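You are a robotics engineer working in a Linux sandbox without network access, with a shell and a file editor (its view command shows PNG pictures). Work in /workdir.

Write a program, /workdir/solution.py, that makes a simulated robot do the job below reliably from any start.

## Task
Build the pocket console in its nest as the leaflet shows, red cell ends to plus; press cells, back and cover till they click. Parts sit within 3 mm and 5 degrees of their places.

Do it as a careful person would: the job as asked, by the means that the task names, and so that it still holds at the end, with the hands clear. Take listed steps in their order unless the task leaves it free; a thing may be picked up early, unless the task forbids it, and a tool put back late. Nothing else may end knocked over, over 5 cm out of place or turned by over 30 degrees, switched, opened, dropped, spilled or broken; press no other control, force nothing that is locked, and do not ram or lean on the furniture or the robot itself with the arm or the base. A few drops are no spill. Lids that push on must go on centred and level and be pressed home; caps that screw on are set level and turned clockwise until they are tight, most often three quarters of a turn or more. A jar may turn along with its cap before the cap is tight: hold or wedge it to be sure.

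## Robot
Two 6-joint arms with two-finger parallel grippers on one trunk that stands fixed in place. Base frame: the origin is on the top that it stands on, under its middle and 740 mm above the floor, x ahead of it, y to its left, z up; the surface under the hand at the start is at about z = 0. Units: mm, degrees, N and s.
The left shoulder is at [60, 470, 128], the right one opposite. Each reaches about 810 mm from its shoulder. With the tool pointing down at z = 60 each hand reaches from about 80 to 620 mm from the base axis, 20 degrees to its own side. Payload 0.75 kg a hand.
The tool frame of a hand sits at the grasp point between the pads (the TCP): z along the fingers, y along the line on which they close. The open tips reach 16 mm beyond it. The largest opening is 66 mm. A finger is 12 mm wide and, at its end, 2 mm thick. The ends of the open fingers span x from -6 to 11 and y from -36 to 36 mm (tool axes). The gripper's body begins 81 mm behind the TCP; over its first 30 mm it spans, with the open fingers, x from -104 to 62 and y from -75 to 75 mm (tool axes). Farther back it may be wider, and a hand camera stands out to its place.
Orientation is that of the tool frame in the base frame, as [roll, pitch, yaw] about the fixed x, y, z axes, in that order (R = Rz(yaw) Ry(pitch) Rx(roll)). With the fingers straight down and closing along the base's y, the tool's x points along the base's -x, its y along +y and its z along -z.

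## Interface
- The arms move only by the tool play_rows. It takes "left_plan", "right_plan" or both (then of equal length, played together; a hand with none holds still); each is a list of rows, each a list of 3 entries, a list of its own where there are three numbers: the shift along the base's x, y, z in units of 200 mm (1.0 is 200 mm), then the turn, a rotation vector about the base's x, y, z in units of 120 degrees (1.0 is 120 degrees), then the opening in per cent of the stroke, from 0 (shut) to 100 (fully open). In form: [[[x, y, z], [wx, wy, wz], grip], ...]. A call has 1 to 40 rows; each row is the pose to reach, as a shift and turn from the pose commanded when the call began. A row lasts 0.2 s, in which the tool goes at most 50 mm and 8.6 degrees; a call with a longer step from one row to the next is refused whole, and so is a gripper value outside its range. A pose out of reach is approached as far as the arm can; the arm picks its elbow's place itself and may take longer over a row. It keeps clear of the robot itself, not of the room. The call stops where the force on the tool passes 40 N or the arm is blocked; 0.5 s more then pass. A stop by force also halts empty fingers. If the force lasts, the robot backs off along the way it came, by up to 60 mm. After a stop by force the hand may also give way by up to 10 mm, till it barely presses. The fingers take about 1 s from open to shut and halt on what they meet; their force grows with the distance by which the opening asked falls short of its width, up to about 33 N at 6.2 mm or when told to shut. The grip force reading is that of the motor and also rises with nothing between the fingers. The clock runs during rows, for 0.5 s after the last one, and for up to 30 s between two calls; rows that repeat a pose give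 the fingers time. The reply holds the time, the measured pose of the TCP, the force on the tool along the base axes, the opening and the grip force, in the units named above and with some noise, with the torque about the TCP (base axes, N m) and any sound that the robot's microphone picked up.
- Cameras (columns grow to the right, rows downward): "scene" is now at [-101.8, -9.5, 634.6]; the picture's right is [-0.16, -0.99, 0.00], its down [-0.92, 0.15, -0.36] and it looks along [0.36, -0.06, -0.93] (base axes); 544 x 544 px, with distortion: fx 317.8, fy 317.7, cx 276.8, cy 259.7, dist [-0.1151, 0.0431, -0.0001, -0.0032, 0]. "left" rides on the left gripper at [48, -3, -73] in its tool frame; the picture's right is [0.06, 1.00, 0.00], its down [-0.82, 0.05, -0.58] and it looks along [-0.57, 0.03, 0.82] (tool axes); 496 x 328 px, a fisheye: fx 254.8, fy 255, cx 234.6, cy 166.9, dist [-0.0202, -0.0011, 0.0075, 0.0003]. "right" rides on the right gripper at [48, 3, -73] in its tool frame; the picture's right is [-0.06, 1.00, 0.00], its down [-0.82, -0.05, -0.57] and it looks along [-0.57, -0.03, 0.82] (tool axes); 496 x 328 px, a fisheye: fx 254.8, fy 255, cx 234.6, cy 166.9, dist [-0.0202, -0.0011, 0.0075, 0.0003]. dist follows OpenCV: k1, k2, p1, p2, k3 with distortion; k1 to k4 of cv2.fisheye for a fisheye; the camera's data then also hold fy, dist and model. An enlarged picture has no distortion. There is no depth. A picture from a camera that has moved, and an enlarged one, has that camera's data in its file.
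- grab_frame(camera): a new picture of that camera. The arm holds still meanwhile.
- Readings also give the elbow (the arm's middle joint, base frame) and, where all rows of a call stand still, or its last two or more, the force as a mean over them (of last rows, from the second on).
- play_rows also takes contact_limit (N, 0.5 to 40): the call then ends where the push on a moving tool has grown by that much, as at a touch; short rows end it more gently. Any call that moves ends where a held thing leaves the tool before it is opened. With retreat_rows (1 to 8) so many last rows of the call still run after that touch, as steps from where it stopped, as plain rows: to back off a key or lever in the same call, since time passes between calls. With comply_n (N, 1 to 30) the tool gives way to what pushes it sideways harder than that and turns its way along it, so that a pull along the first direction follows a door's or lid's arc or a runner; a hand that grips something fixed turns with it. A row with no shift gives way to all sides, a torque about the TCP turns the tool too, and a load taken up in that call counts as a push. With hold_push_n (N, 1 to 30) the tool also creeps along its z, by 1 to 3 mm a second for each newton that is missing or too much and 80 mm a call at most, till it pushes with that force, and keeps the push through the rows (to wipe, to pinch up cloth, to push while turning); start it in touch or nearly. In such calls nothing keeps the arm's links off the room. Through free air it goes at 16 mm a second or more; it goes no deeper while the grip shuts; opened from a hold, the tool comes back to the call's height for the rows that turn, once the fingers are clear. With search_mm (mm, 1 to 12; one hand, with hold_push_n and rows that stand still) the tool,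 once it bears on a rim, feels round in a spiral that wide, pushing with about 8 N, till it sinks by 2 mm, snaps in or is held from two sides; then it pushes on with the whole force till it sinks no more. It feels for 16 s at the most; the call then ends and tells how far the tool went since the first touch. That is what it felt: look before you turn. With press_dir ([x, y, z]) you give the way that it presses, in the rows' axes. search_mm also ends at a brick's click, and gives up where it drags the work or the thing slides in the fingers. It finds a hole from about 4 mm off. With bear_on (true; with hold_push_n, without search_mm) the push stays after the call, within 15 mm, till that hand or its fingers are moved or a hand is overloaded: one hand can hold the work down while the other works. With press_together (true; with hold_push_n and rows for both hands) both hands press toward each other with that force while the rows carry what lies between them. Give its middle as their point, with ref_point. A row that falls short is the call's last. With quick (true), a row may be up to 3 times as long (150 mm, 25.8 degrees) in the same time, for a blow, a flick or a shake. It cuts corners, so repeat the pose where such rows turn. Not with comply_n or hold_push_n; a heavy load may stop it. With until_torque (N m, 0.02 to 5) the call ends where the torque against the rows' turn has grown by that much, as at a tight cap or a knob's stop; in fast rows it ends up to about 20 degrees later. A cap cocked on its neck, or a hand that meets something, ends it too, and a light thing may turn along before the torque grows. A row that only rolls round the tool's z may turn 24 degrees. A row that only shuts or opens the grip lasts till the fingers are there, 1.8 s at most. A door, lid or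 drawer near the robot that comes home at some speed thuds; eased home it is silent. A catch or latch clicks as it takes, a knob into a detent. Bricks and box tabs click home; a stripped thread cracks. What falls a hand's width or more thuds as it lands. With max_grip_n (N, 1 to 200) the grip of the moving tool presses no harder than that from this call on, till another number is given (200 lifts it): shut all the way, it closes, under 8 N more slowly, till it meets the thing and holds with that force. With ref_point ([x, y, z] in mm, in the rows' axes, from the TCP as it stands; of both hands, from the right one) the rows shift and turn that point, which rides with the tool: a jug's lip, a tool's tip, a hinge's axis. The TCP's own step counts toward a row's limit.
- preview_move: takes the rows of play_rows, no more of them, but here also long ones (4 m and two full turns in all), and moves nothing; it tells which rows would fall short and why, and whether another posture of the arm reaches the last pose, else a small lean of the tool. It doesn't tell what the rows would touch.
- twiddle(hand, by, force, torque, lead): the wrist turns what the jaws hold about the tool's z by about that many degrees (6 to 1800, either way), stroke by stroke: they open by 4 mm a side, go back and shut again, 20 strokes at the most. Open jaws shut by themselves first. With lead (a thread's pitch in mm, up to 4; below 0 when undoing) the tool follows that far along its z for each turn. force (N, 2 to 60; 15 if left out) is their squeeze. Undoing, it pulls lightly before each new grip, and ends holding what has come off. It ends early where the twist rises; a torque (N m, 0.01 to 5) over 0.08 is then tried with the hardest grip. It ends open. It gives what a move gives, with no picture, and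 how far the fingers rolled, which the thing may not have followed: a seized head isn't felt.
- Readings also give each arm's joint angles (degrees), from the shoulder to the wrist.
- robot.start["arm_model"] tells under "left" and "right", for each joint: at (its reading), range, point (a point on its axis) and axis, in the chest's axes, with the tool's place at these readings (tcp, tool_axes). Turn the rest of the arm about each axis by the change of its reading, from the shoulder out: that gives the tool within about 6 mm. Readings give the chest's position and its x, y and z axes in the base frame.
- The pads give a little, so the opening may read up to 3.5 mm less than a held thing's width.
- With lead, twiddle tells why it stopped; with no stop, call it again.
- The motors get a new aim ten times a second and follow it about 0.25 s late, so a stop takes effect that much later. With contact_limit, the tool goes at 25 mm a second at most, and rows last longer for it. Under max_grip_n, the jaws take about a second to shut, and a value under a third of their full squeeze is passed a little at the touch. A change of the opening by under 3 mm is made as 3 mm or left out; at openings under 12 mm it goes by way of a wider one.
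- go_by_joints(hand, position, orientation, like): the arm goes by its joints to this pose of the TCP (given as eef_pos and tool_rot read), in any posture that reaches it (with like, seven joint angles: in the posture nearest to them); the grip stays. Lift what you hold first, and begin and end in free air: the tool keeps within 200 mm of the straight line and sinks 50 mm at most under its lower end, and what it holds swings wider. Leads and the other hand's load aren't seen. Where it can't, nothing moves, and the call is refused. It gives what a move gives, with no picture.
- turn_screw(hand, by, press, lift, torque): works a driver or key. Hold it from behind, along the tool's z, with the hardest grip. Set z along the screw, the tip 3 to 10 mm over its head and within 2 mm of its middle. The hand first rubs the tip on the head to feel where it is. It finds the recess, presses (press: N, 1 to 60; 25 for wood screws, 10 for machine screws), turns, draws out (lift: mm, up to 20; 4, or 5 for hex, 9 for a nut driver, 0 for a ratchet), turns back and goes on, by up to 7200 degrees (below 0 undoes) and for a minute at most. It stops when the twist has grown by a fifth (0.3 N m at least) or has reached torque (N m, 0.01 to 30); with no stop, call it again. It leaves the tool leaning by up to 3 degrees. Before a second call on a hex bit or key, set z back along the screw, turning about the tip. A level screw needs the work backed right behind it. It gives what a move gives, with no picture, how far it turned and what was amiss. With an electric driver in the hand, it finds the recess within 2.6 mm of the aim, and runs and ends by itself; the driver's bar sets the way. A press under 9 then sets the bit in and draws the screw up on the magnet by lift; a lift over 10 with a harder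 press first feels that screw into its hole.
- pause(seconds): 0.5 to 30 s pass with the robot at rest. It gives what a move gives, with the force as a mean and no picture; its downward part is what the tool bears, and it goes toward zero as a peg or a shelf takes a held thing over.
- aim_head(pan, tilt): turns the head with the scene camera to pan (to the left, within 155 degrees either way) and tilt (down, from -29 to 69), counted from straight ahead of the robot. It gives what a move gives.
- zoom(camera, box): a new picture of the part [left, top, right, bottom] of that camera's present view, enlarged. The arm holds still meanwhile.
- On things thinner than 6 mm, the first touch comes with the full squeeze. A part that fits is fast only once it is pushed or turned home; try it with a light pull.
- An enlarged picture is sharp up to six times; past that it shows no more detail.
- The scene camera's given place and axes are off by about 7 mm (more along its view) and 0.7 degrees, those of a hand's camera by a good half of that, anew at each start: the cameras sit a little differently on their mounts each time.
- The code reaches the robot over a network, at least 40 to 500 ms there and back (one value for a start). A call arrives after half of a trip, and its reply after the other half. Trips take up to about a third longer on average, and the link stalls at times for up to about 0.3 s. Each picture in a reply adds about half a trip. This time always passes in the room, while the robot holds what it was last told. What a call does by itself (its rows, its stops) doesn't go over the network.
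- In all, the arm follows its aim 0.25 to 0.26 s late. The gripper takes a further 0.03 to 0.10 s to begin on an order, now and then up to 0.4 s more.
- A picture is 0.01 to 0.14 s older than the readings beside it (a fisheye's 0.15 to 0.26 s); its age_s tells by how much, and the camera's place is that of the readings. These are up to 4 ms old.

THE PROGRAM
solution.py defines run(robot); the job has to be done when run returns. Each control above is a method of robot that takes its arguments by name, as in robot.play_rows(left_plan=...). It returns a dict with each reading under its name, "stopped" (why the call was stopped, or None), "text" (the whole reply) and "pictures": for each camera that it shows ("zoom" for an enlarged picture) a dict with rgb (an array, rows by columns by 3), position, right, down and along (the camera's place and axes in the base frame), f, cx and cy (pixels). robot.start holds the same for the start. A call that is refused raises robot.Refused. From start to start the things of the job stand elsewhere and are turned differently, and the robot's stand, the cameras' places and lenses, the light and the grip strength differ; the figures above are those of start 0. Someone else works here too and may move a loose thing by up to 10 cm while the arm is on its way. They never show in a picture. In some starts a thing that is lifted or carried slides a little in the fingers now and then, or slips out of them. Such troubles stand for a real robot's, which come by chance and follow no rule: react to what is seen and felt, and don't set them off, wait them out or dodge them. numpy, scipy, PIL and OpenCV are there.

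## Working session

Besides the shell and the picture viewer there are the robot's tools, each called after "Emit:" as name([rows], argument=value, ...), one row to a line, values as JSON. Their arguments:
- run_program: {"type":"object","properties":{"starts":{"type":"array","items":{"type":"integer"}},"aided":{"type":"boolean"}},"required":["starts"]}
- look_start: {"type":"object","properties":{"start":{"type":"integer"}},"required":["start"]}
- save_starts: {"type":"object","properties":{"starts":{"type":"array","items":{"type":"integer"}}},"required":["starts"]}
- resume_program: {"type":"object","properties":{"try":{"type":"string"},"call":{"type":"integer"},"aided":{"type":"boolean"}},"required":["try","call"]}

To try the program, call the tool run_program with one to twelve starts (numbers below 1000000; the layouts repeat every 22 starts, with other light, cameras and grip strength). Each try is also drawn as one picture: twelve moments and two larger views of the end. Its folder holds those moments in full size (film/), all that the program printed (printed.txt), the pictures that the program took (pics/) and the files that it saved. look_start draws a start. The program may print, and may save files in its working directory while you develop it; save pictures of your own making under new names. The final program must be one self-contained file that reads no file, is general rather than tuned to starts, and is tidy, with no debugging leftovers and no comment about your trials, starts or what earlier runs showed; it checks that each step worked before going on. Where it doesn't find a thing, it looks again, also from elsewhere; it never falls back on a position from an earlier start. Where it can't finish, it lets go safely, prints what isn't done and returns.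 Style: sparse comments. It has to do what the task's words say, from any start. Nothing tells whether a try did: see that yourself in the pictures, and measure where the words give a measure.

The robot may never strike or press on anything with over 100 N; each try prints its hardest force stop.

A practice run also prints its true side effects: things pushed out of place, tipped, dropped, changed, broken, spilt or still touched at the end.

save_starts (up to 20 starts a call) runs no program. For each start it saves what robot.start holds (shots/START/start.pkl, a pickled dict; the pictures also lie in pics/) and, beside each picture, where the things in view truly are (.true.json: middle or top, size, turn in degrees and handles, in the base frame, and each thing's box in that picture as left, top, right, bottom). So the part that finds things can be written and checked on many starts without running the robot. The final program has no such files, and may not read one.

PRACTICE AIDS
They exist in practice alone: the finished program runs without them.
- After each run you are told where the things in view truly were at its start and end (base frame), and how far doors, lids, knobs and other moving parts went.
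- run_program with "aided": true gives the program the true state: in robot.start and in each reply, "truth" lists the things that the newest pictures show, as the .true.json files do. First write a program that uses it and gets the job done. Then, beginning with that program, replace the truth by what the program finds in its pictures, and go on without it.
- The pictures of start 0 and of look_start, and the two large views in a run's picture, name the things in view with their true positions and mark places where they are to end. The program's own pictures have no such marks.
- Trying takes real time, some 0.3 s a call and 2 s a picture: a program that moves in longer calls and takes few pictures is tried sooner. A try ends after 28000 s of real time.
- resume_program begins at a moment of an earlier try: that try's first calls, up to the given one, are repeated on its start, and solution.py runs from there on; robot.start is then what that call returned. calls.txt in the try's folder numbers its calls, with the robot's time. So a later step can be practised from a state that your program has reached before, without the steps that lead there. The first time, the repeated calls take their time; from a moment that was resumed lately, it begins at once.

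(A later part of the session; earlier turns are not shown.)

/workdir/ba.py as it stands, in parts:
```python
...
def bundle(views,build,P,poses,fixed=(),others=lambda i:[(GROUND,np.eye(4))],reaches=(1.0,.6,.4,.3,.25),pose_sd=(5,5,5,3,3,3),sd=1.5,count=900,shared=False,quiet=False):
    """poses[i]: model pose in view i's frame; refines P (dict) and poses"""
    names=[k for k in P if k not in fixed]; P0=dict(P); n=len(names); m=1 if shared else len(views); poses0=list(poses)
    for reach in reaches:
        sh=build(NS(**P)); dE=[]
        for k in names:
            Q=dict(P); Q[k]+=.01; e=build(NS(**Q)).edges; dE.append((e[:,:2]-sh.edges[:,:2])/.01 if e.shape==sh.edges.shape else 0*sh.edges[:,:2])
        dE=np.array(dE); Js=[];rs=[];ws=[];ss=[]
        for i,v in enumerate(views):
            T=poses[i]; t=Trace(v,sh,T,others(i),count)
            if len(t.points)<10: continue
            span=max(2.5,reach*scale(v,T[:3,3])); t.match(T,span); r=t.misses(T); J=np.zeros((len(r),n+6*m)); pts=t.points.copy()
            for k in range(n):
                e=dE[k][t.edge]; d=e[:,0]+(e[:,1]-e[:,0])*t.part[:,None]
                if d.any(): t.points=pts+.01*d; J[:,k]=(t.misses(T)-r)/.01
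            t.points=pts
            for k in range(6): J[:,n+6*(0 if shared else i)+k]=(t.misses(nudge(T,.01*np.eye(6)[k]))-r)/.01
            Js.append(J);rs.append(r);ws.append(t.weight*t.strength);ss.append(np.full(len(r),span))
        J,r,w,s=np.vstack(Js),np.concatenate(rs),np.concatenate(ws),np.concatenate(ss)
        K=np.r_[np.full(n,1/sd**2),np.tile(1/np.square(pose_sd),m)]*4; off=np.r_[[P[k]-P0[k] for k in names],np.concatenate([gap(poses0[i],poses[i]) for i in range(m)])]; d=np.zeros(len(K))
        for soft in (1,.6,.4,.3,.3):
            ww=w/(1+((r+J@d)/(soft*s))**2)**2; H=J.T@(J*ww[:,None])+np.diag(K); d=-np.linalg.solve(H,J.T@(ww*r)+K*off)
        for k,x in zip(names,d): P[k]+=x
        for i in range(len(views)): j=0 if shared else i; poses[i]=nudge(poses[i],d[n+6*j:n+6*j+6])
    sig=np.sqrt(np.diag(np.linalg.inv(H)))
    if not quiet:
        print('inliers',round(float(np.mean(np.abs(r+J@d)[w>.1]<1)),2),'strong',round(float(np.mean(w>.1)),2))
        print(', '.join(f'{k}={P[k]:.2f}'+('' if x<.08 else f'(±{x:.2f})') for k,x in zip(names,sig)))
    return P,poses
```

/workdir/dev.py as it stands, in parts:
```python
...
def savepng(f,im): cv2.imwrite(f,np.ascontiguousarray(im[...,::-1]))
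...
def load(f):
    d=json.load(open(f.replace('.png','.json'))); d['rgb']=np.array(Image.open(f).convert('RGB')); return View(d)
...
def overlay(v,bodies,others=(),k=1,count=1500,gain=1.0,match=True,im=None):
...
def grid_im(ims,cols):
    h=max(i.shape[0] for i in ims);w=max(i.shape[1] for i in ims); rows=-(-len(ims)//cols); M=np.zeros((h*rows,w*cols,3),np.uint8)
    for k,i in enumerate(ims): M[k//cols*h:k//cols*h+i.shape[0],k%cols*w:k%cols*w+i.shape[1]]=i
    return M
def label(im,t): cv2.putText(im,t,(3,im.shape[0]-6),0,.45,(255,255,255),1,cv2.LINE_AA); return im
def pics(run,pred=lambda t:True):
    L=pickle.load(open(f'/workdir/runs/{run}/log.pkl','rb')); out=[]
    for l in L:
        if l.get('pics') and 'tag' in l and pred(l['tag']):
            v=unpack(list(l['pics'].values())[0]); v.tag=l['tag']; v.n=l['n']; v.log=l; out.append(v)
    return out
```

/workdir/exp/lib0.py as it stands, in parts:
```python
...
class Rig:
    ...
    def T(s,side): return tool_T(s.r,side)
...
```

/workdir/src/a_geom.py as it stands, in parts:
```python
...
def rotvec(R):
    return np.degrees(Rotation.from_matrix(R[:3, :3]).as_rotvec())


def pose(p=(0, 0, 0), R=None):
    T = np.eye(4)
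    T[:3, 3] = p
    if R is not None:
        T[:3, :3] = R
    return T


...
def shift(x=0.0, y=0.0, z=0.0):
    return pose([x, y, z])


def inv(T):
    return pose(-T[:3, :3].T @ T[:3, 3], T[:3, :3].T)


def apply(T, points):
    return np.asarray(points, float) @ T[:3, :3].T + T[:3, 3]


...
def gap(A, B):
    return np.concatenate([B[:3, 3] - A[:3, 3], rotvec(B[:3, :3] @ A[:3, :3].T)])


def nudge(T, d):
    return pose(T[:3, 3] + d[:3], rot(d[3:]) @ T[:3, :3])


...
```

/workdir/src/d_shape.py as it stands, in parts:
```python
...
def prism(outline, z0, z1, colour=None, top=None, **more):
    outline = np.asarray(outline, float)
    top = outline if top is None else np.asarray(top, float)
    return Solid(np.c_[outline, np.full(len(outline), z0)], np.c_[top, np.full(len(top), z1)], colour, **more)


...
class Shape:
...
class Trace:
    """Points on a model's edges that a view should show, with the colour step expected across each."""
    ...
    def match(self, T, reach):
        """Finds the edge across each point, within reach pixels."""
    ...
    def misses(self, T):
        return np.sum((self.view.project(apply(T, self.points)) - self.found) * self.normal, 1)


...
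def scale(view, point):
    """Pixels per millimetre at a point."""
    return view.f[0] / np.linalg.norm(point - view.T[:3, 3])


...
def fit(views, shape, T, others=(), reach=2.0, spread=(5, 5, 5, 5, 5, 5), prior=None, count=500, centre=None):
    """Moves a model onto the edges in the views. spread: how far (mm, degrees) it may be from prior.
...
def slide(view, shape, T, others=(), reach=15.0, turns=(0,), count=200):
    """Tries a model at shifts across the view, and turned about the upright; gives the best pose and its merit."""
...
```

Emit:
run_program(starts=[17], aided=true)

```text
start 17: the program ran to its end; ended at 83 s after 82 calls; force stops 0; side effects: none; picture: runs/011_start17/film.png
truly, at the start (base frame, mm): screen module middle [192.0, -219.0, 14.0], turned -90.0 degrees; small speaker middle [65.0, -349.0, 11.0], turned -17.0 degrees; cross keycap middle [69.0, -187.0, 10.0], turned 8.0 degrees; round orange keycap middle [188.0, -159.0, 6.0], turned -12.0 degrees; round teal keycap middle [112.0, -186.0, 10.0], turned -180.0 degrees; shoulder keycap middle [90.0, -231.0, 15.0], turned -90.0 degrees; shoulder keycap middle [90.0, -295.0, 15.0], turned -90.0 degrees; round contact pad middle [194.0, -325.0, 13.0], turned -90.0 degrees; oval contact pad middle [138.0, -323.0, 13.0], turned -90.0 degrees; console main board middle [134.0, 199.0, 20.0], turned -100.0 degrees; small cell middle [69.0, 163.0, 14.0], turned -100.0 degrees; small cell middle [38.0, 168.0, 14.0], turned -100.0 degrees; console back middle [207.0, 186.0, 12.0], turned -100.0 degrees; battery cover middle [69.0, 256.0, 15.0], turned -100.0 degrees; pocket console leaflet middle [429.0, -36.0, 133.0], turned -93.0 degrees; console face middle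 [170.0, -30.0, 29.0], turned -90.0 degrees
truly, at the end (base frame, mm): screen module middle [192.0, -219.0, 14.0], turned -90.0 degrees; small speaker middle [65.0, -349.0, 11.0], turned -17.0 degrees; cross keycap middle [69.0, -187.0, 10.0], turned 8.0 degrees; round orange keycap middle [188.0, -159.0, 6.0], turned -12.0 degrees; round teal keycap middle [112.0, -186.0, 10.0], turned -180.0 degrees; shoulder keycap middle [90.0, -231.0, 15.0], turned -90.0 degrees; shoulder keycap middle [90.0, -295.0, 15.0], turned -90.0 degrees; round contact pad middle [194.0, -325.0, 13.0], turned -90.0 degrees; oval contact pad middle [138.0, -323.0, 13.0], turned -90.0 degrees; console main board middle [134.0, 199.0, 20.0], turned -100.0 degrees; small cell middle [69.0, 163.0, 14.0], turned -100.0 degrees; small cell middle [38.0, 168.0, 14.0], turned -100.0 degrees; console back middle [207.0, 186.0, 12.0], turned -100.0 degrees; battery cover middle [69.0, 256.0, 15.0], turned -100.0 degrees; key tray middle [140.0, -265.0, 15.0], turned -90.0 degrees; board tray middle [132.0, 199.0, 15.0], turned -100.0 degrees
```

```bash
cd /workdir && rm -f v/a.png v/b.png && python3 -c "
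from dev import *
def crop(v,s=312): 
    im=v.rgb; return label(cv2.resize(np.clip(255*(im/255.)**.55,0,255).astype(np.uint8),(s,s),interpolation=cv2.INTER_AREA),str(v.n))
V=pics('011_start17',lambda t:t[1]=='other' and t[2]=='tips')
W=pics('011_start17',lambda t:t[1]=='other' and t[2]=='body')
savepng('v/a.png',grid_im([crop(v,380) for v in V[:8]]+[crop(v,380) for v in (W[0],W[3],W[5],W[7])],4))
"
```

```text
(no output)
```

View /workdir/v/a.png

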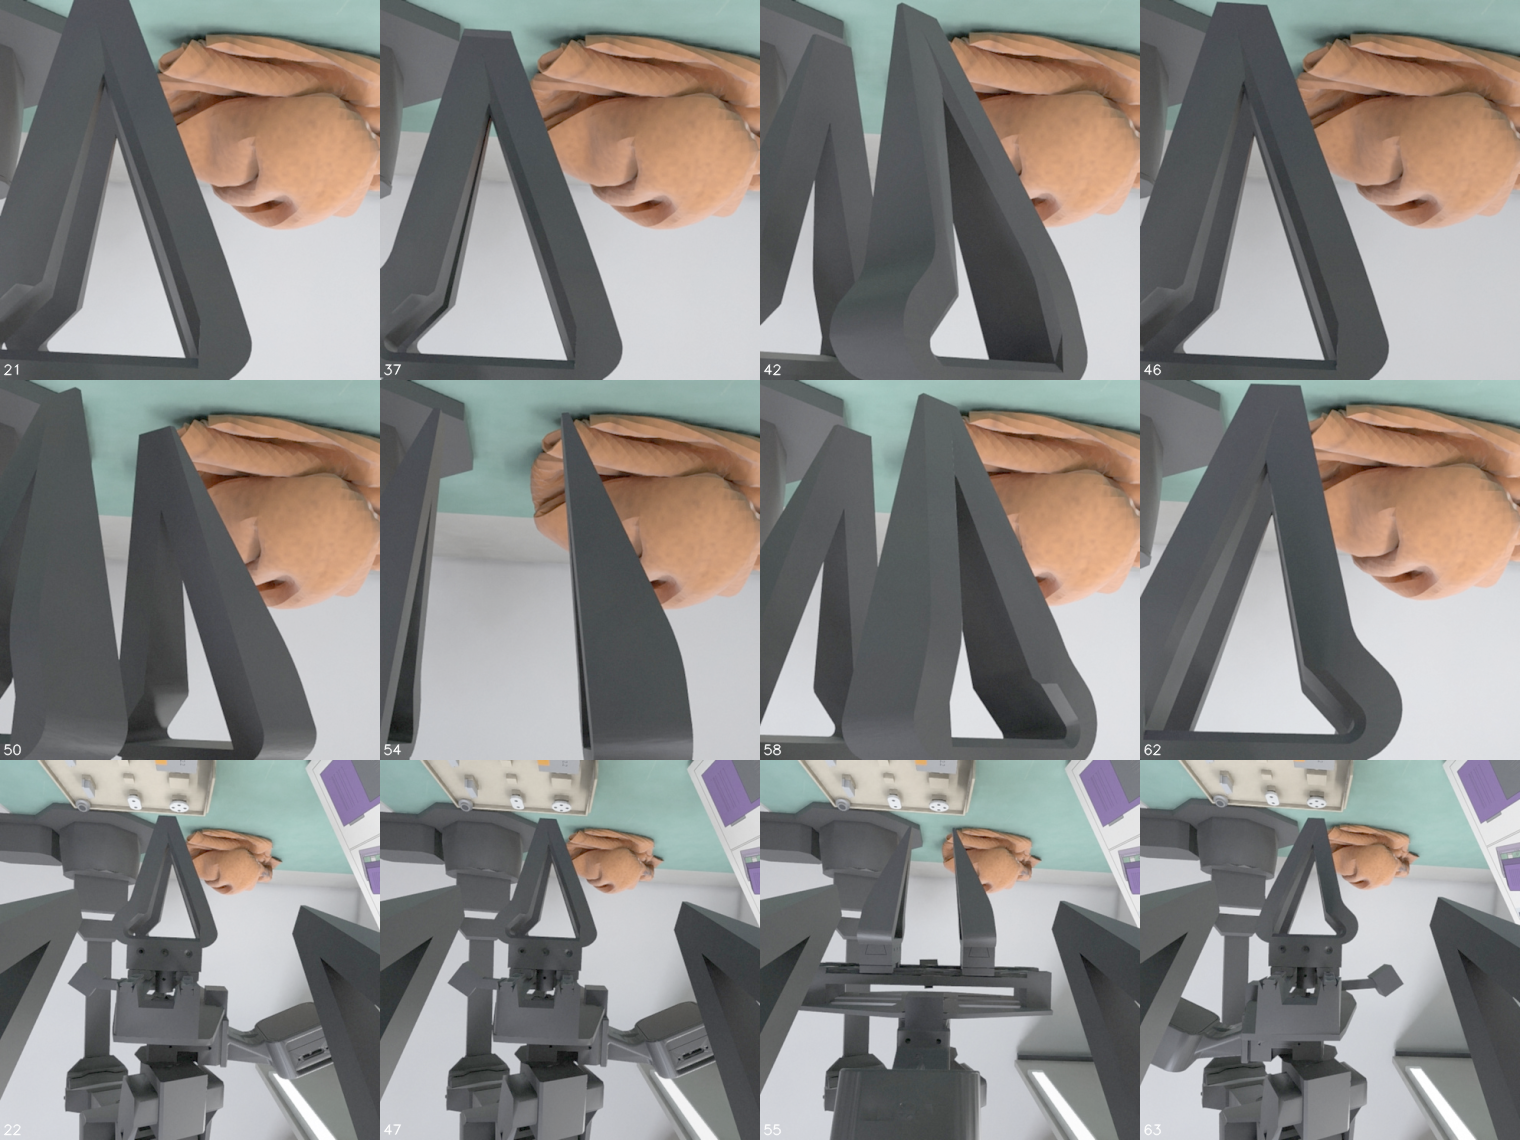

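```bash
cd /workdir && rm -f v/a.png v/b.png && python3 -c "
from dev import *
def crop(v,s=312): 
    im=v.rgb; return label(cv2.resize(np.clip(255*(im/255.)**.5,0,255).astype(np.uint8),(s,s),interpolation=cv2.INTER_AREA),str(v.n))
V=pics('011_start17',lambda t:t[1]=='own' and t[0]=='right')
L=pickle.load(open('runs/011_start17/log.pkl','rb'))
print([(l['n'],l['out'].get('right_grip_width'),l['out'].get('right_finger_force')) for l in L if 'right_grip_width' in l['out']][:16])
print([(v.n,v.tag[2]) for v in V])
W=[v for v in V if v.tag[2]=='mid']; X=[v for v in V if v.tag[2] in(-1,1,0)]
savepng('v/a.png',grid_im([crop(v,380) for v in (W[0],W[2],W[4],W[5],X[0],X[1],X[4],X[5],X[6],X[7],X[8],X[9])],4))
"
```

```text
[(1, 65.9, 0.0), (2, 65.9, 0.2), (3, 65.9, 0.0), (4, 65.9, 0.0), (5, 65.9, 0.0), (10, 50.0, 0.1), (15, 32.9, 0.1), (23, 20.0, 0.1), (28, 10.0, 0.0), (32, 0.0, 25.9), (39, 25.9, 0.0), (40, 25.9, 0.2), (44, 25.9, 0.0), (48, 25.9, 0.2), (52, 25.9, 0.1), (56, 25.9, 0.0)]
[(6, 'wide'), (7, -1), (8, 1), (9, 'mid'), (11, 'wide'), (12, -1), (13, 1), (14, 'mid'), (16, 'wide'), (17, -1), (18, 1), (19, 'mid'), (24, 'wide'), (25, -1), (26, 1), (27, 'mid'), (29, 'wide'), (30, 0), (31, 'mid'), (33, 'wide'), (34, 0), (35, 'mid')]
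```

View /workdir/v/a.png

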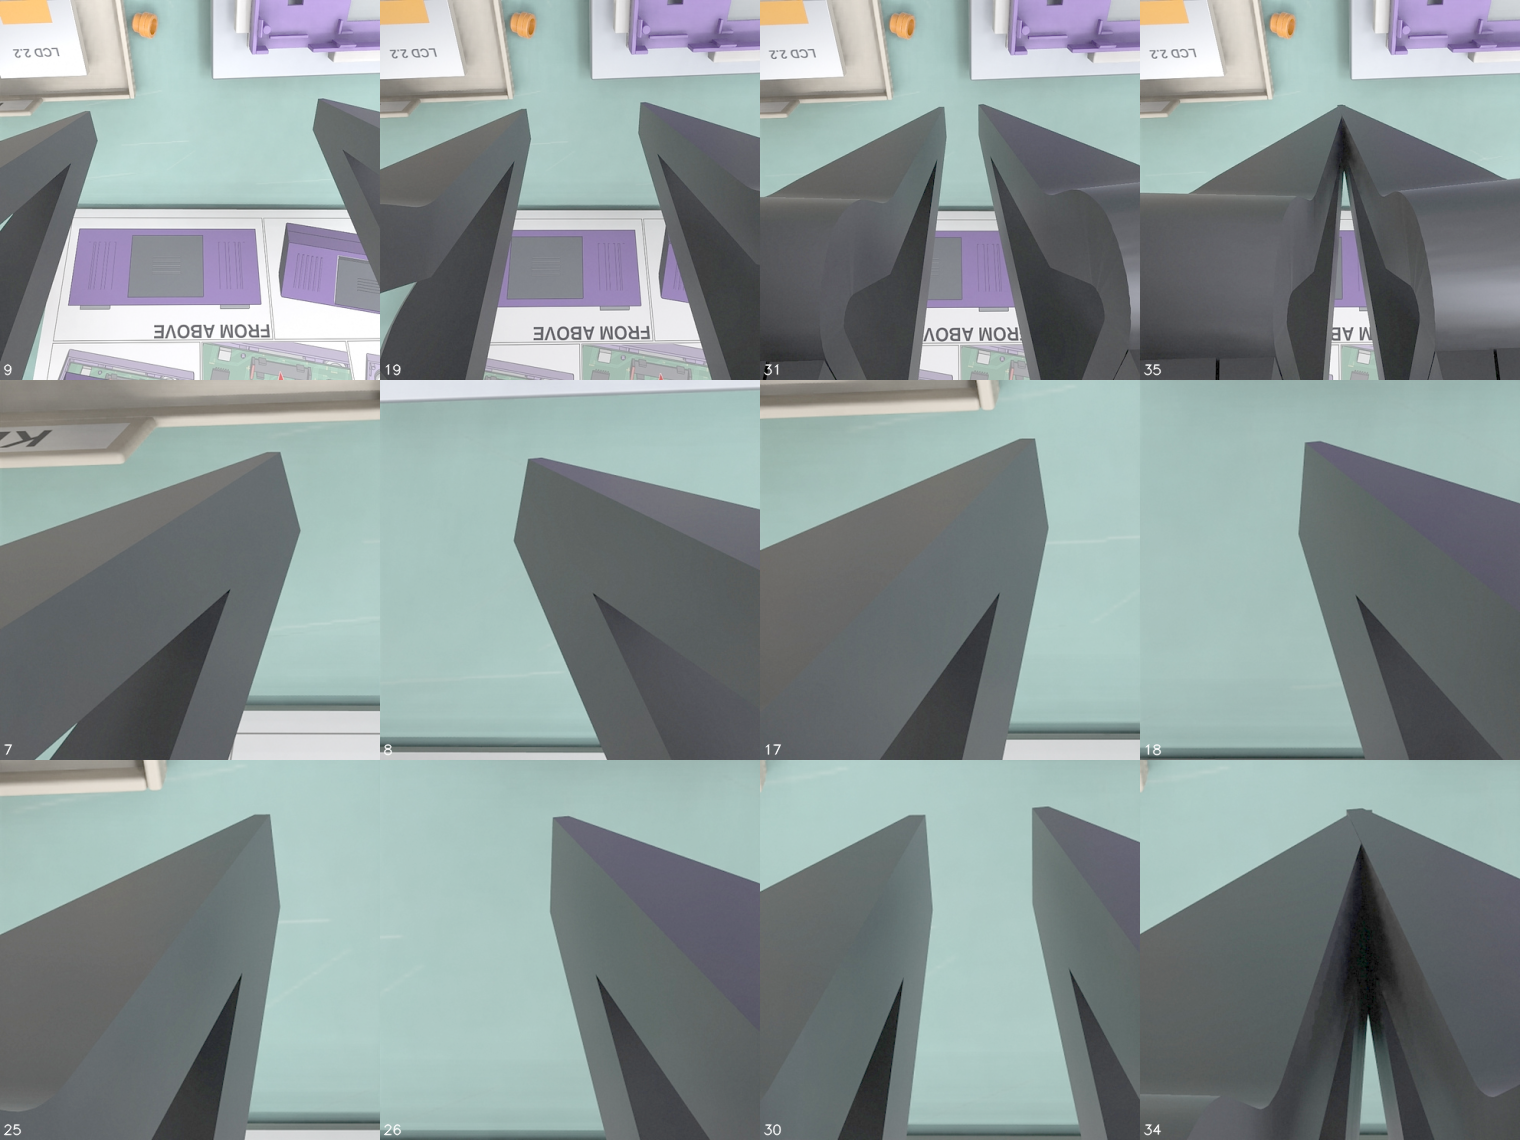

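```bash
cd /workdir && cat >> ba.py <<'EOF'
def bundle2(obs,build,P,poses,fixed=(),reaches=(1.0,.6,.4,.3,.25),pose_sd=(5,5,5,3,3,3),sd=1.5,count=700,quiet=False,sds={}):
    """obs: list of (view,key,group,others); build(p,key); poses[group] = model pose in the views' frame"""
    names=[k for k in P if k not in fixed]; P0=dict(P); n=len(names); groups=list(poses); m=len(groups); poses0=dict(poses)
    for reach in reaches:
        SH={}
        for key in set(o[1] for o in obs):
            sh=build(NS(**P),key); dE=[]
            for k in names:
                Q=dict(P); Q[k]+=.01; e=build(NS(**Q),key).edges; dE.append((e[:,:2]-sh.edges[:,:2])/.01 if e.shape==sh.edges.shape else 0*sh.edges[:,:2])
            SH[key]=sh,dE
        Js=[];rs=[];ws=[];ss=[]
        for v,key,grp,others in obs:
            sh,dE=SH[key]; T=poses[grp]; t=Trace(v,sh,T,others(T) if callable(others) else others,count)
            if len(t.points)<10: continue
            span=max(2.5,reach*scale(v,apply(T,t.points.mean(0)))); t.match(T,span); r=t.misses(T); J=np.zeros((len(r),n+6*m)); pts=t.points.copy()
            for k in range(n):
                e=dE[k][t.edge]; d=e[:,0]+(e[:,1]-e[:,0])*t.part[:,None]
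                if d.any(): t.points=pts+.01*d; J[:,k]=(t.misses(T)-r)/.01
            t.points=pts
            for k in range(6): J[:,n+6*groups.index(grp)+k]=(t.misses(nudge(T,.01*np.eye(6)[k]))-r)/.01
            Js.append(J);rs.append(r);ws.append(t.weight*t.strength);ss.append(np.full(len(r),span))
        J,r,w,s=np.vstack(Js),np.concatenate(rs),np.concatenate(ws),np.concatenate(ss)
        psd=np.concatenate([pose_sd(g) if callable(pose_sd) else pose_sd for g in groups])
        K=np.r_[[1/sds.get(k,sd)**2 for k in names],1/np.square(psd)]*4; off=np.r_[[P[k]-P0[k] for k in names],np.concatenate([gap(poses0[g],poses[g]) for g in groups])]; d=np.zeros(len(K))
        for soft in (1,.6,.4,.3,.3):
            ww=w/(1+((r+J@d)/(soft*s))**2)**2/np.maximum(1,s/5)**2; H=J.T@(J*ww[:,None])+np.diag(K); d=-np.linalg.solve(H,J.T@(ww*r)+K*off)
        for k,x in zip(names,d): P[k]+=x
        for j,g in enumerate(groups): poses[g]=nudge(poses[g],d[n+6*j:n+6*j+6])
    sig=np.sqrt(np.diag(np.linalg.inv(H)))
    if not quiet:
        print('inliers',round(float(np.mean(np.abs(r+J@d)[w>.1]<1)),2),'strong',round(float(np.mean(w>.1)),2))
        print(', '.join(f'{k}={P[k]:.2f}'+('' if x<.08 else f'(±{x:.2f})') for k,x in zip(names,sig)))
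    return P,poses
def width_at(run,n,side):
    L=pickle.load(open(f'/workdir/runs/{run}/log.pkl','rb')) if isinstance(run,str) else run
    return [l['out'][side+'_grip_width'] for l in L if l['n']<=n and side+'_grip_width' in l['out']][-1]
EOF
cat > m_fing.py <<'EOF'
from ba import *
FING=(48,48,50)
P=dict(xa=-2.5,xb=6.5,y0=0,t=1.3,zt=16,xc=-16,xd=20,y1=1.2,y2=15.5,hx=2,hz=1,ha=-9,hb=12)
def fingers(p,w):
    S=[]
    for s in(-1,1):
        f=lambda x0,x1,y0,y1:[(x0,s*(w/2+y0)),(x1,s*(w/2+y0)),(x1,s*(w/2+y1)),(x0,s*(w/2+y1))]
        S.append(prism(f(p.xc,p.xd,p.y1,p.y2),-24,p.zt,FING,f(p.xa,p.xb,p.y0,p.y0+p.t)))
    sh=Shape(S); keep=np.abs(sh.edges[:,:2,2].max(1)+24)>1; sh.edges=sh.edges[keep]; sh.hollow=sh.hollow[keep]
    return sh
if __name__=='__main__':
    L=pickle.load(open('runs/011_start17/log.pkl','rb'))
    V=pics('011_start17',lambda t:t[1]=='other' and t[2]=='tips'); ims=[]
    for v in V[2:]:
        w=width_at(L,v.n,'right'); T=v.log['tool']['right']; sh=fingers(NS(**P),w)
        T2,m=slide(v,sh,T,(),20); F=fit([v],sh,T2,(),reach=3,spread=(10,10,10,4,4,4)); print(v.n,m,F.score,gap(T,F.T))
        ims.append(overlay(v,[(sh,F.T)],gain=1.8))
    savepng('v/a.png',grid_im(ims,3))
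EOF
rm -f v/a.png; python3 m_fing.py
```

```text
42 0.42571825538082 0.24222134813764706 [ 5.95 -4.65 14.8  -1.58 -3.05  2.24]
46 0.5948222432248436 0.4963722593243974 [-7.76 -2.32  8.03 -3.08  1.88 -2.74]
50 0.4457564975627353 0.18035442721891956 [ 1.96 -6.27 11.61 -0.11  4.66 -0.1 ]
54 0.4308685288783734 0.41695284653655956 [-10.17  -5.42  -8.63  -2.28   4.21  -1.71]
58 0.6457354662005791 0.5287881092445103 [-16.04   6.34 -15.81  -4.62   0.36  -5.57]
62 0.6241553271451736 0.4264266648935438 [-11.5   -1.27   6.74   4.58   1.04  -8.43]
```

View /workdir/v/a.png

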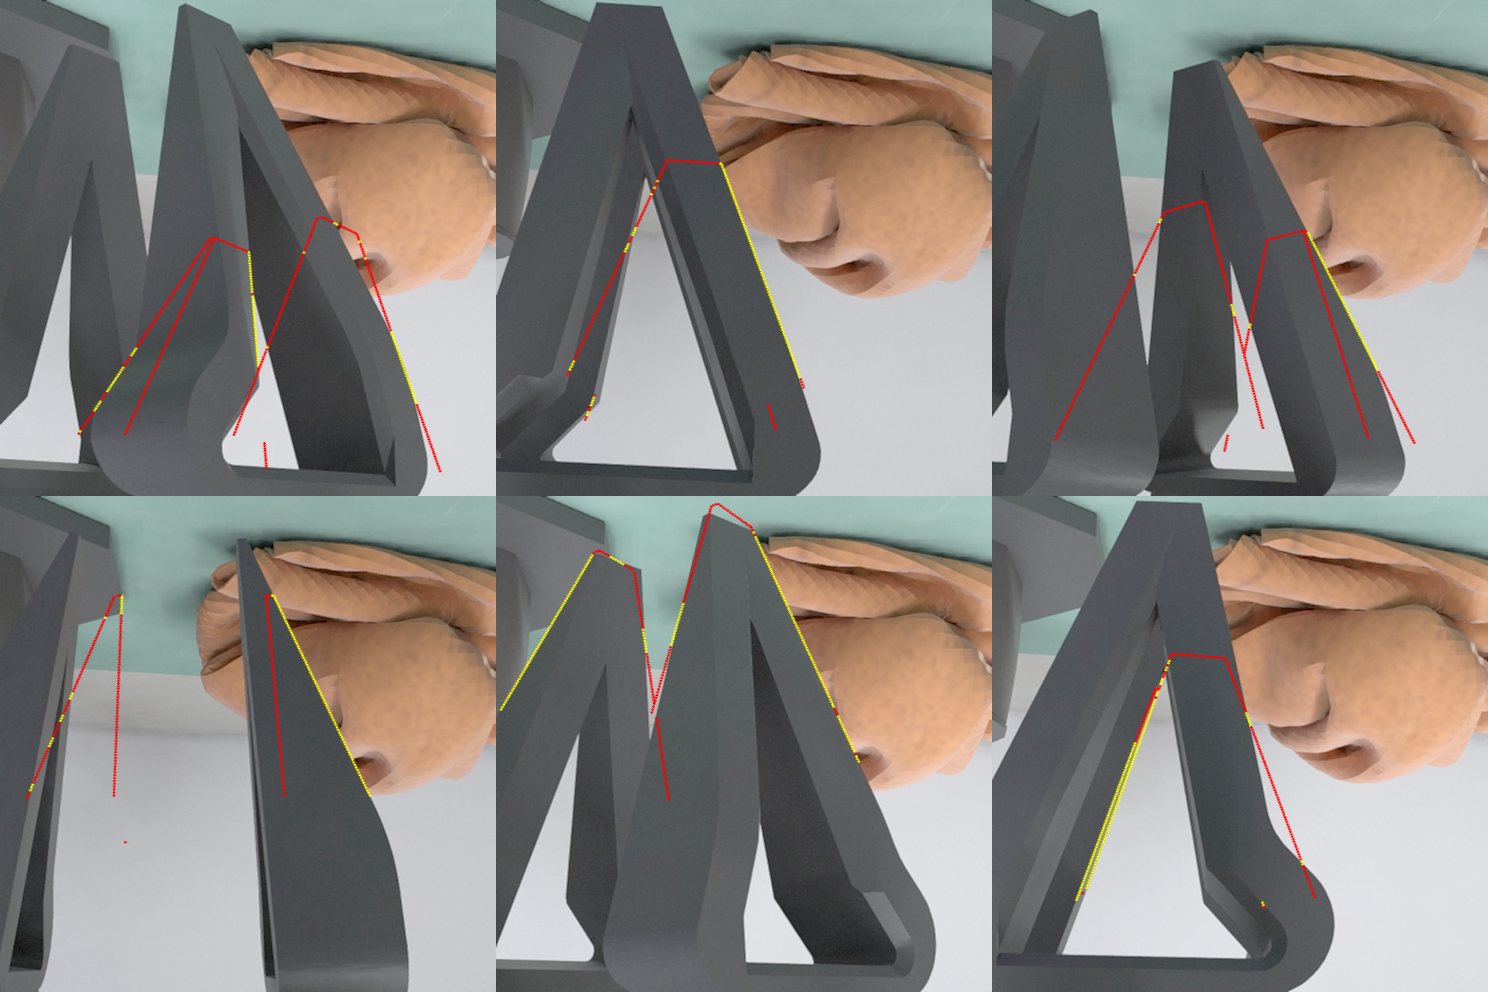

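```bash
cd /workdir && cat > m_fing2.py <<'EOF'
from m_fing import *
L=pickle.load(open('runs/011_start17/log.pkl','rb'))
V=pics('011_start17',lambda t:t[1]=='other' and t[2]=='tips'); ims=[]; obs=[]; poses={}
for v in V[1:]:
    w=width_at(L,v.n,'right'); T=shift(-16,6,-16)@v.log['tool']['right']; sh=fingers(NS(**P),w)
    T2,m=slide(v,sh,T,(),7); F=fit([v],sh,T2,(),reach=2,spread=(10,10,10,4,4,4)); print(v.n,m,F.score,gap(T,F.T))
    if w>0: obs.append((v,w,v.n,())); poses[v.n]=F.T
for side in('right','left'):
  O=pics('011_start17',lambda t:t[1]=='own' and t[0]==side and t[2] in(-1,1,0))
  O=[v for v in O if width_at(L,v.n,side)>0]
  for v in O: v.T=inv(v.log['tool'][side])@v.T
  w=width_at(L,O[0].n,side); sh=fingers(NS(**P),w); T,m=slide(O[0],sh,np.eye(4),(),6); F=fit(O[:2],sh,T,(),reach=2,spread=(5,5,5,.5,.5,.5)); print(side,F.score,gap(np.eye(4),F.T))
  poses[side]=F.T; obs+=[(v,width_at(L,v.n,side),side,()) for v in O]
P,poses=bundle2(obs,fingers,P,poses,fixed=['zt','xa'],reaches=(2,2,1.5,1.5,1,1,.7,.5,.3,.3,.2),pose_sd=lambda g:(5,5,5,.5,.5,.5) if isinstance(g,str) else (5,5,5,3,3,3),sd=3)
for g in poses: print(g,gap(np.eye(4),poses[g]) if isinstance(g,str) else gap([v for v in V if v.n==g][0].log['tool']['right'],poses[g]))
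ims=[overlay(o[0],[(fingers(NS(**P),o[1]),poses[o[2]])],gain=1.8,count=200) for o in obs[:6]+[obs[6],obs[11],obs[14]]]
savepng('v/a.png',cv2.resize(grid_im(ims,3),None,fx=.8,fy=.8,interpolation=cv2.INTER_AREA))
EOF
rm -f v/a.png; python3 m_fing2.py
```

```text
37 0.3216554597031109 0.5840733013298374 [-1.5   4.56  3.   -2.77  2.39 -2.1 ]
42 0.2509715585328999 0.2827308406615299 [-1.04 15.23  7.62  2.82 -0.16  1.  ]
46 0.23770561244952468 0.9326426986853625 [-1.74  1.9  -0.71 10.52  5.76 -0.58]
50 0.32606570527663686 0.4182691210763868 [-0.76 13.4   7.79  6.11 -0.36 -1.52]
54 0.26896146214839844 0.6094860465743906 [-1.74 -8.57 -5.1  -7.95  0.82 -7.22]
58 0.3729457497415499 0.5505095743063515 [-0.11  1.36  0.53 -4.6   0.27 -4.46]
62 0.496002251885512 0.6431424060394176 [0.82 8.89 5.3  0.53 0.2  2.04]
right 0.5865289522682334 [ 1.01  2.17  1.02 -2.11 -2.14 -0.62]
left 0.4989628750105769 [ 1.77 -2.49 -3.33 -0.46  5.68  0.09]
inliers 0.77 strong 0.82
xb=7.57, y0=-0.15, t=1.63, xc=-16.12(±0.13), xd=16.63(±0.11), y1=3.94, y2=18.93, hx=2.00(±1.50), hz=1.00(±1.50), ha=-9.00(±1.50), hb=12.00(±1.50)
42 [-17.    11.46 -12.41   4.34   3.01  -1.45]
46 [-17.57   6.78 -14.65   2.74   3.85   0.27]
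50 [-16.67  13.85 -10.87   1.9    2.92   0.02]
54 [-17.64  -1.7  -19.12  -5.15  -1.64  -6.84]
58 [-16.28   8.06 -13.86   0.36   0.56  -1.88]
62 [-15.47  12.07 -12.09   2.33   0.66   1.23]
right [0.03 3.25 0.75 0.06 1.17 0.36]
left [ 3.19 -0.78 -7.17 -0.06  1.48  1.28]
```

View /workdir/v/a.png

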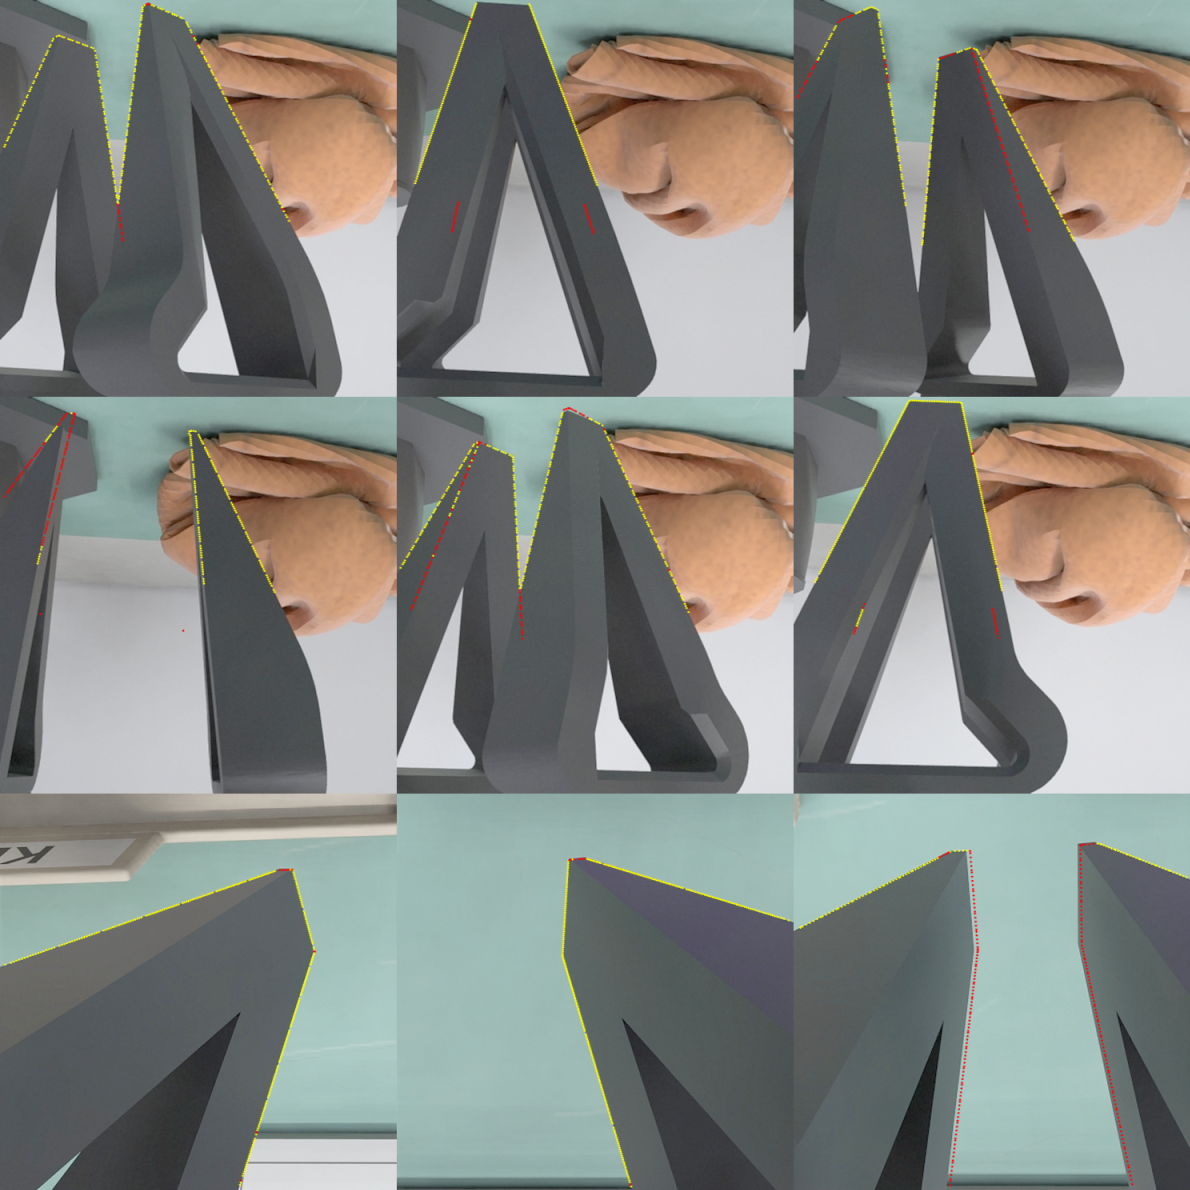

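```bash
cd /workdir && sed -i 's/^P=dict(xa.*/P=dict(xa=-2.5,xb=7.5,y0=-.5,t=1.5,zt=16,xc=-17,xd=15.8,y1=3.5,y2=18.5,dx=0,dz=0)/; s/f=lambda x0,x1,y0,y1:\[(x0,s\*(w\/2+y0)),(x1,s\*(w\/2+y0)),(x1,s\*(w\/2+y1)),(x0,s\*(w\/2+y1))\]/f=lambda x0,x1,y0,y1:np.array([(x0,s*(w\/2+y0)),(x1,s*(w\/2+y0)),(x1,s*(w\/2+y1)),(x0,s*(w\/2+y1))])+(s*p.dx,0)/; s/-24,p.zt,FING/-24+s*p.dz,p.zt+s*p.dz,FING/' m_fing.py && sed -i 's/reaches=(2,2,1.5,1.5,1,1,.7,.5,.3,.3,.2)/reaches=(2,2,2,1.5,1.5,1,1,1,.7,.7,.5,.5,.3,.3,.2)/; s/width_at(L,v.n,side),side/round(width_at(L,v.n,side)),side/; s/if w>0: obs.append((v,w,v.n,()))/if w>0 and v.n!=54: obs.append((v,26,v.n,()))/' m_fing2.py && python3 m_fing2.py | tail -9
```

```text
inliers 0.81 strong 0.81
xb=7.57, y0=-0.13, t=1.60, xc=-16.73(±0.13), xd=15.57(±0.10), y1=3.91, y2=19.54(±0.09), dx=-0.03, dz=-0.05
42 [-21.56   1.01 -24.24  -1.67   0.8    5.19]
46 [-17.83  12.07 -11.56   1.92   2.19  -1.64]
50 [-16.95  12.83 -11.29   2.63   2.12  -0.22]
58 [-16.    10.26 -12.42   2.94   1.14  -1.03]
62 [-15.38  12.22 -11.85   1.75   1.69   0.65]
right [0.22 3.28 0.93 0.26 0.3  0.42]
left [ 3.35 -0.77 -7.   -0.    0.29  1.18]
```

```bash
cd /workdir && cat >> m_fing2.py <<'EOF'
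pickle.dump((P,poses),open('fing.pkl','wb'))
for v,w,g,_ in obs:
    if isinstance(g,str):
        sc=[]
        for dw in np.arange(-1.2,1.21,.1):
            t=Trace(v,fingers(NS(**P),w+dw),poses[g]); off=t.match(poses[g],2.5); sc.append(np.mean(t.strength*np.exp(-off**2/2)))
        print(g,v.tag[2],w,round(-1.2+.1*np.argmax(sc),1),round(max(sc),2))
EOF
python3 m_fing2.py | tail -14
```

```text
right -1 66 0.0 0.95
right 1 66 0.0 0.51
right -1 50 0.0 0.43
right 1 50 0.6 0.43
right -1 33 -0.2 0.53
right 1 33 0.0 0.83
right -1 20 -0.1 0.49
right 1 20 0.0 0.95
right 0 10 -0.6 0.4
left -1 66 0.0 0.44
left 1 66 -0.1 0.76
left -1 33 0.0 0.88
left 1 33 0.1 0.9
left 0 10 0.0 0.87
```

```bash
cd /workdir && cat > m_fing3.py <<'EOF'
from m_fing import *
P,poses=pickle.load(open('fing.pkl','rb'))
L=pickle.load(open('runs/011_start17/log.pkl','rb'))
obs=[]; po={}
for side in('right','left'):
  O=pics('011_start17',lambda t:t[1]=='own' and t[0]==side and t[2] in(-1,1,0))
  O=[v for v in O if width_at(L,v.n,side)>0]
  for v in O: v.T=inv(v.log['tool'][side])@v.T
  print([gap(O[0].T,v.T).round(2).tolist() for v in O[2::2]])
  for v in O:
      w=round(width_at(L,v.n,side)); sh=fingers(NS(**P),w)
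      for s in((0,1) if v.tag[2]==0 else ((v.tag[2]+1)//2,)):
          one=Shape([sh.solids[s]]); keep=np.abs(one.edges[:,:2,2].max(1)+24)>1; one.edges=one.edges[keep]; one.hollow=one.hollow[keep]
          F=fit([v],one,poses[side],reach=1,spread=(1,1,.01,.01,.01,.01),centre=np.array([2,0,16.])); print(side,w,s,round(F.score,2),gap(poses[side],F.T)[:3])
EOF
python3 m_fing3.py
```

```text
[[0.23, 0.09, -0.06, -0.01, 0.07, -0.04], [-0.37, -0.06, 0.06, -0.05, 0.08, -0.02], [-0.34, 0.04, 0.04, 0.02, 0.03, -0.0], [-0.15, -0.28, -0.26, 0.0, 0.06, 0.02]]
right 66 0 0.99 [0.02 0.   0.  ]
right 66 1 1.0 [ 0.28 -0.1  -0.  ]
right 50 0 1.0 [0.31 0.12 0.  ]
right 50 1 0.99 [ 0.65  0.06 -0.  ]
right 33 0 0.99 [-0.2   0.06  0.  ]
right 33 1 0.99 [ 0.07 -0.04 -0.  ]
right 20 0 0.99 [-0.28 -0.02  0.  ]
right 20 1 1.0 [ 0.   -0.02 -0.  ]
right 10 0 0.99 [-0.17 -0.34  0.  ]
right 10 1 1.0 [ 0.13 -0.33 -0.  ]
[[0.18, 0.06, 0.12, -0.03, 0.06, -0.07], [0.18, 0.11, 0.12, -0.02, 0.02, 0.03]]
left 66 0 0.98 [-0.43 -0.23 -0.  ]
left 66 1 0.99 [-0.1   0.01 -0.  ]
left 33 0 0.98 [-0.01 -0.01 -0.  ]
left 33 1 0.99 [0.03 0.02 0.  ]
left 10 0 0.99 [ 0.02 -0.02 -0.  ]
left 10 1 0.99 [-0.05  0.03  0.  ]
```

```bash
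cd /workdir && cat >> dev.py <<'EOF'
def _mount(s):
    R=np.array([[0.06*s,1,0],[-.82,.05*s,-.575],[-.572,.032*s,.82]]).T; u,_,v=np.linalg.svd(R); return pose([48,-3*s,-73],u@v)
MOUNT={'left':_mount(1),'right':_mount(-1)}
EOF
python3 - <<'EOF'
import sys; sys.path.insert(0,'/workdir')
from dev import *
for side in('left','right'):
    G=[]
    for run in('010_start7','010_start17','011_start17'):
        G+=[gap(MOUNT[side],inv(v.log['tool'][side])@v.T) for v in pics(run,lambda t:t[0]==side and t[2]=='wide')]
    print(side,np.mean(G,0),np.std(G,0),len(G)); M=nudge(MOUNT[side],np.mean(G,0)); print(M[:3,3],rotvec(M), Rotation.from_matrix(M[:3,:3]).as_euler('xyz',degrees=True))
EOF
sed -i "s/for v in O: v.T=inv(v.log\['tool'\]\[side\])@v.T/for v in O: v.T=MOUNT[side]/" m_fing2.py m_fing3.py; python3 m_fing2.py | tail -23 | head -9; python3 m_fing3.py
```

```text
left [ 0.07  0.49 -0.66 -0.07 -0.1   0.02] [0.64 0.86 0.53 0.06 0.05 0.06] 31
[ 48.07  -2.51 -73.66] [-28.05 -26.44  83.66] [-35.07  -0.01  86.6 ]
right [-0.19  0.34  0.75  0.07 -0.1   0.07] [0.66 0.87 0.34 0.06 0.06 0.05] 30
[ 47.81   3.34 -72.25] [-26.84 -28.52  90.27] [-35.07   0.    93.49]
inliers 0.9 strong 0.95
xb=7.58, y0=-0.13, t=1.58, xc=-16.77(±0.12), xd=15.65(±0.09), y1=3.95, y2=19.52, dx=0.10, dz=-0.03
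42 [-21.5    1.5  -24.    -1.53   0.82   4.84]
46 [-17.72  11.85 -11.69   2.15   2.19  -1.65]
50 [-17.05  11.8  -11.75   2.47   2.1   -0.34]
58 [-15.93  11.11 -12.06   2.92   1.1   -1.3 ]
62 [-15.33  11.96 -12.04   2.01   1.59   0.51]
right [0.97 2.34 0.2  0.19 0.47 0.4 ]
left [ 3.49 -2.39 -7.14 -0.13  0.37  0.96]
[[0.0, 0.0, 0.0, 0.0, 0.0, 0.0], [0.0, 0.0, 0.0, 0.0, 0.0, 0.0], [0.0, 0.0, 0.0, 0.0, 0.0, 0.0], [0.0, 0.0, 0.0, 0.0, 0.0, 0.0]]
right 66 0 1.0 [-0.   -0.01  0.  ]
right 66 1 1.0 [ 0.01 -0.02 -0.  ]
right 50 0 0.99 [-0.01 -0.01  0.  ]
right 50 1 0.99 [ 0.  0. -0.]
right 33 0 1.0 [-0.01  0.02  0.  ]
right 33 1 1.0 [ 0.01 -0.01 -0.  ]
right 20 0 0.99 [-0.   -0.02  0.  ]
right 20 1 1.0 [ 0.    0.01 -0.  ]
right 10 0 1.0 [-0.01  0.    0.  ]
right 10 1 1.0 [ 0.02 -0.01 -0.  ]
[[0.0, 0.0, 0.0, 0.0, 0.0, 0.0], [0.0, 0.0, 0.0, 0.0, 0.0, 0.0]]
left 66 0 0.98 [ 0.02  0.05 -0.  ]
left 66 1 1.0 [-0.    0.03  0.  ]
left 33 0 0.99 [ 0.11  0.02 -0.  ]
left 33 1 0.99 [-0.09  0.02  0.  ]
left 10 0 0.99 [ 0.18  0.03 -0.  ]
left 10 1 0.99 [-0.15  0.03  0.  ]
```

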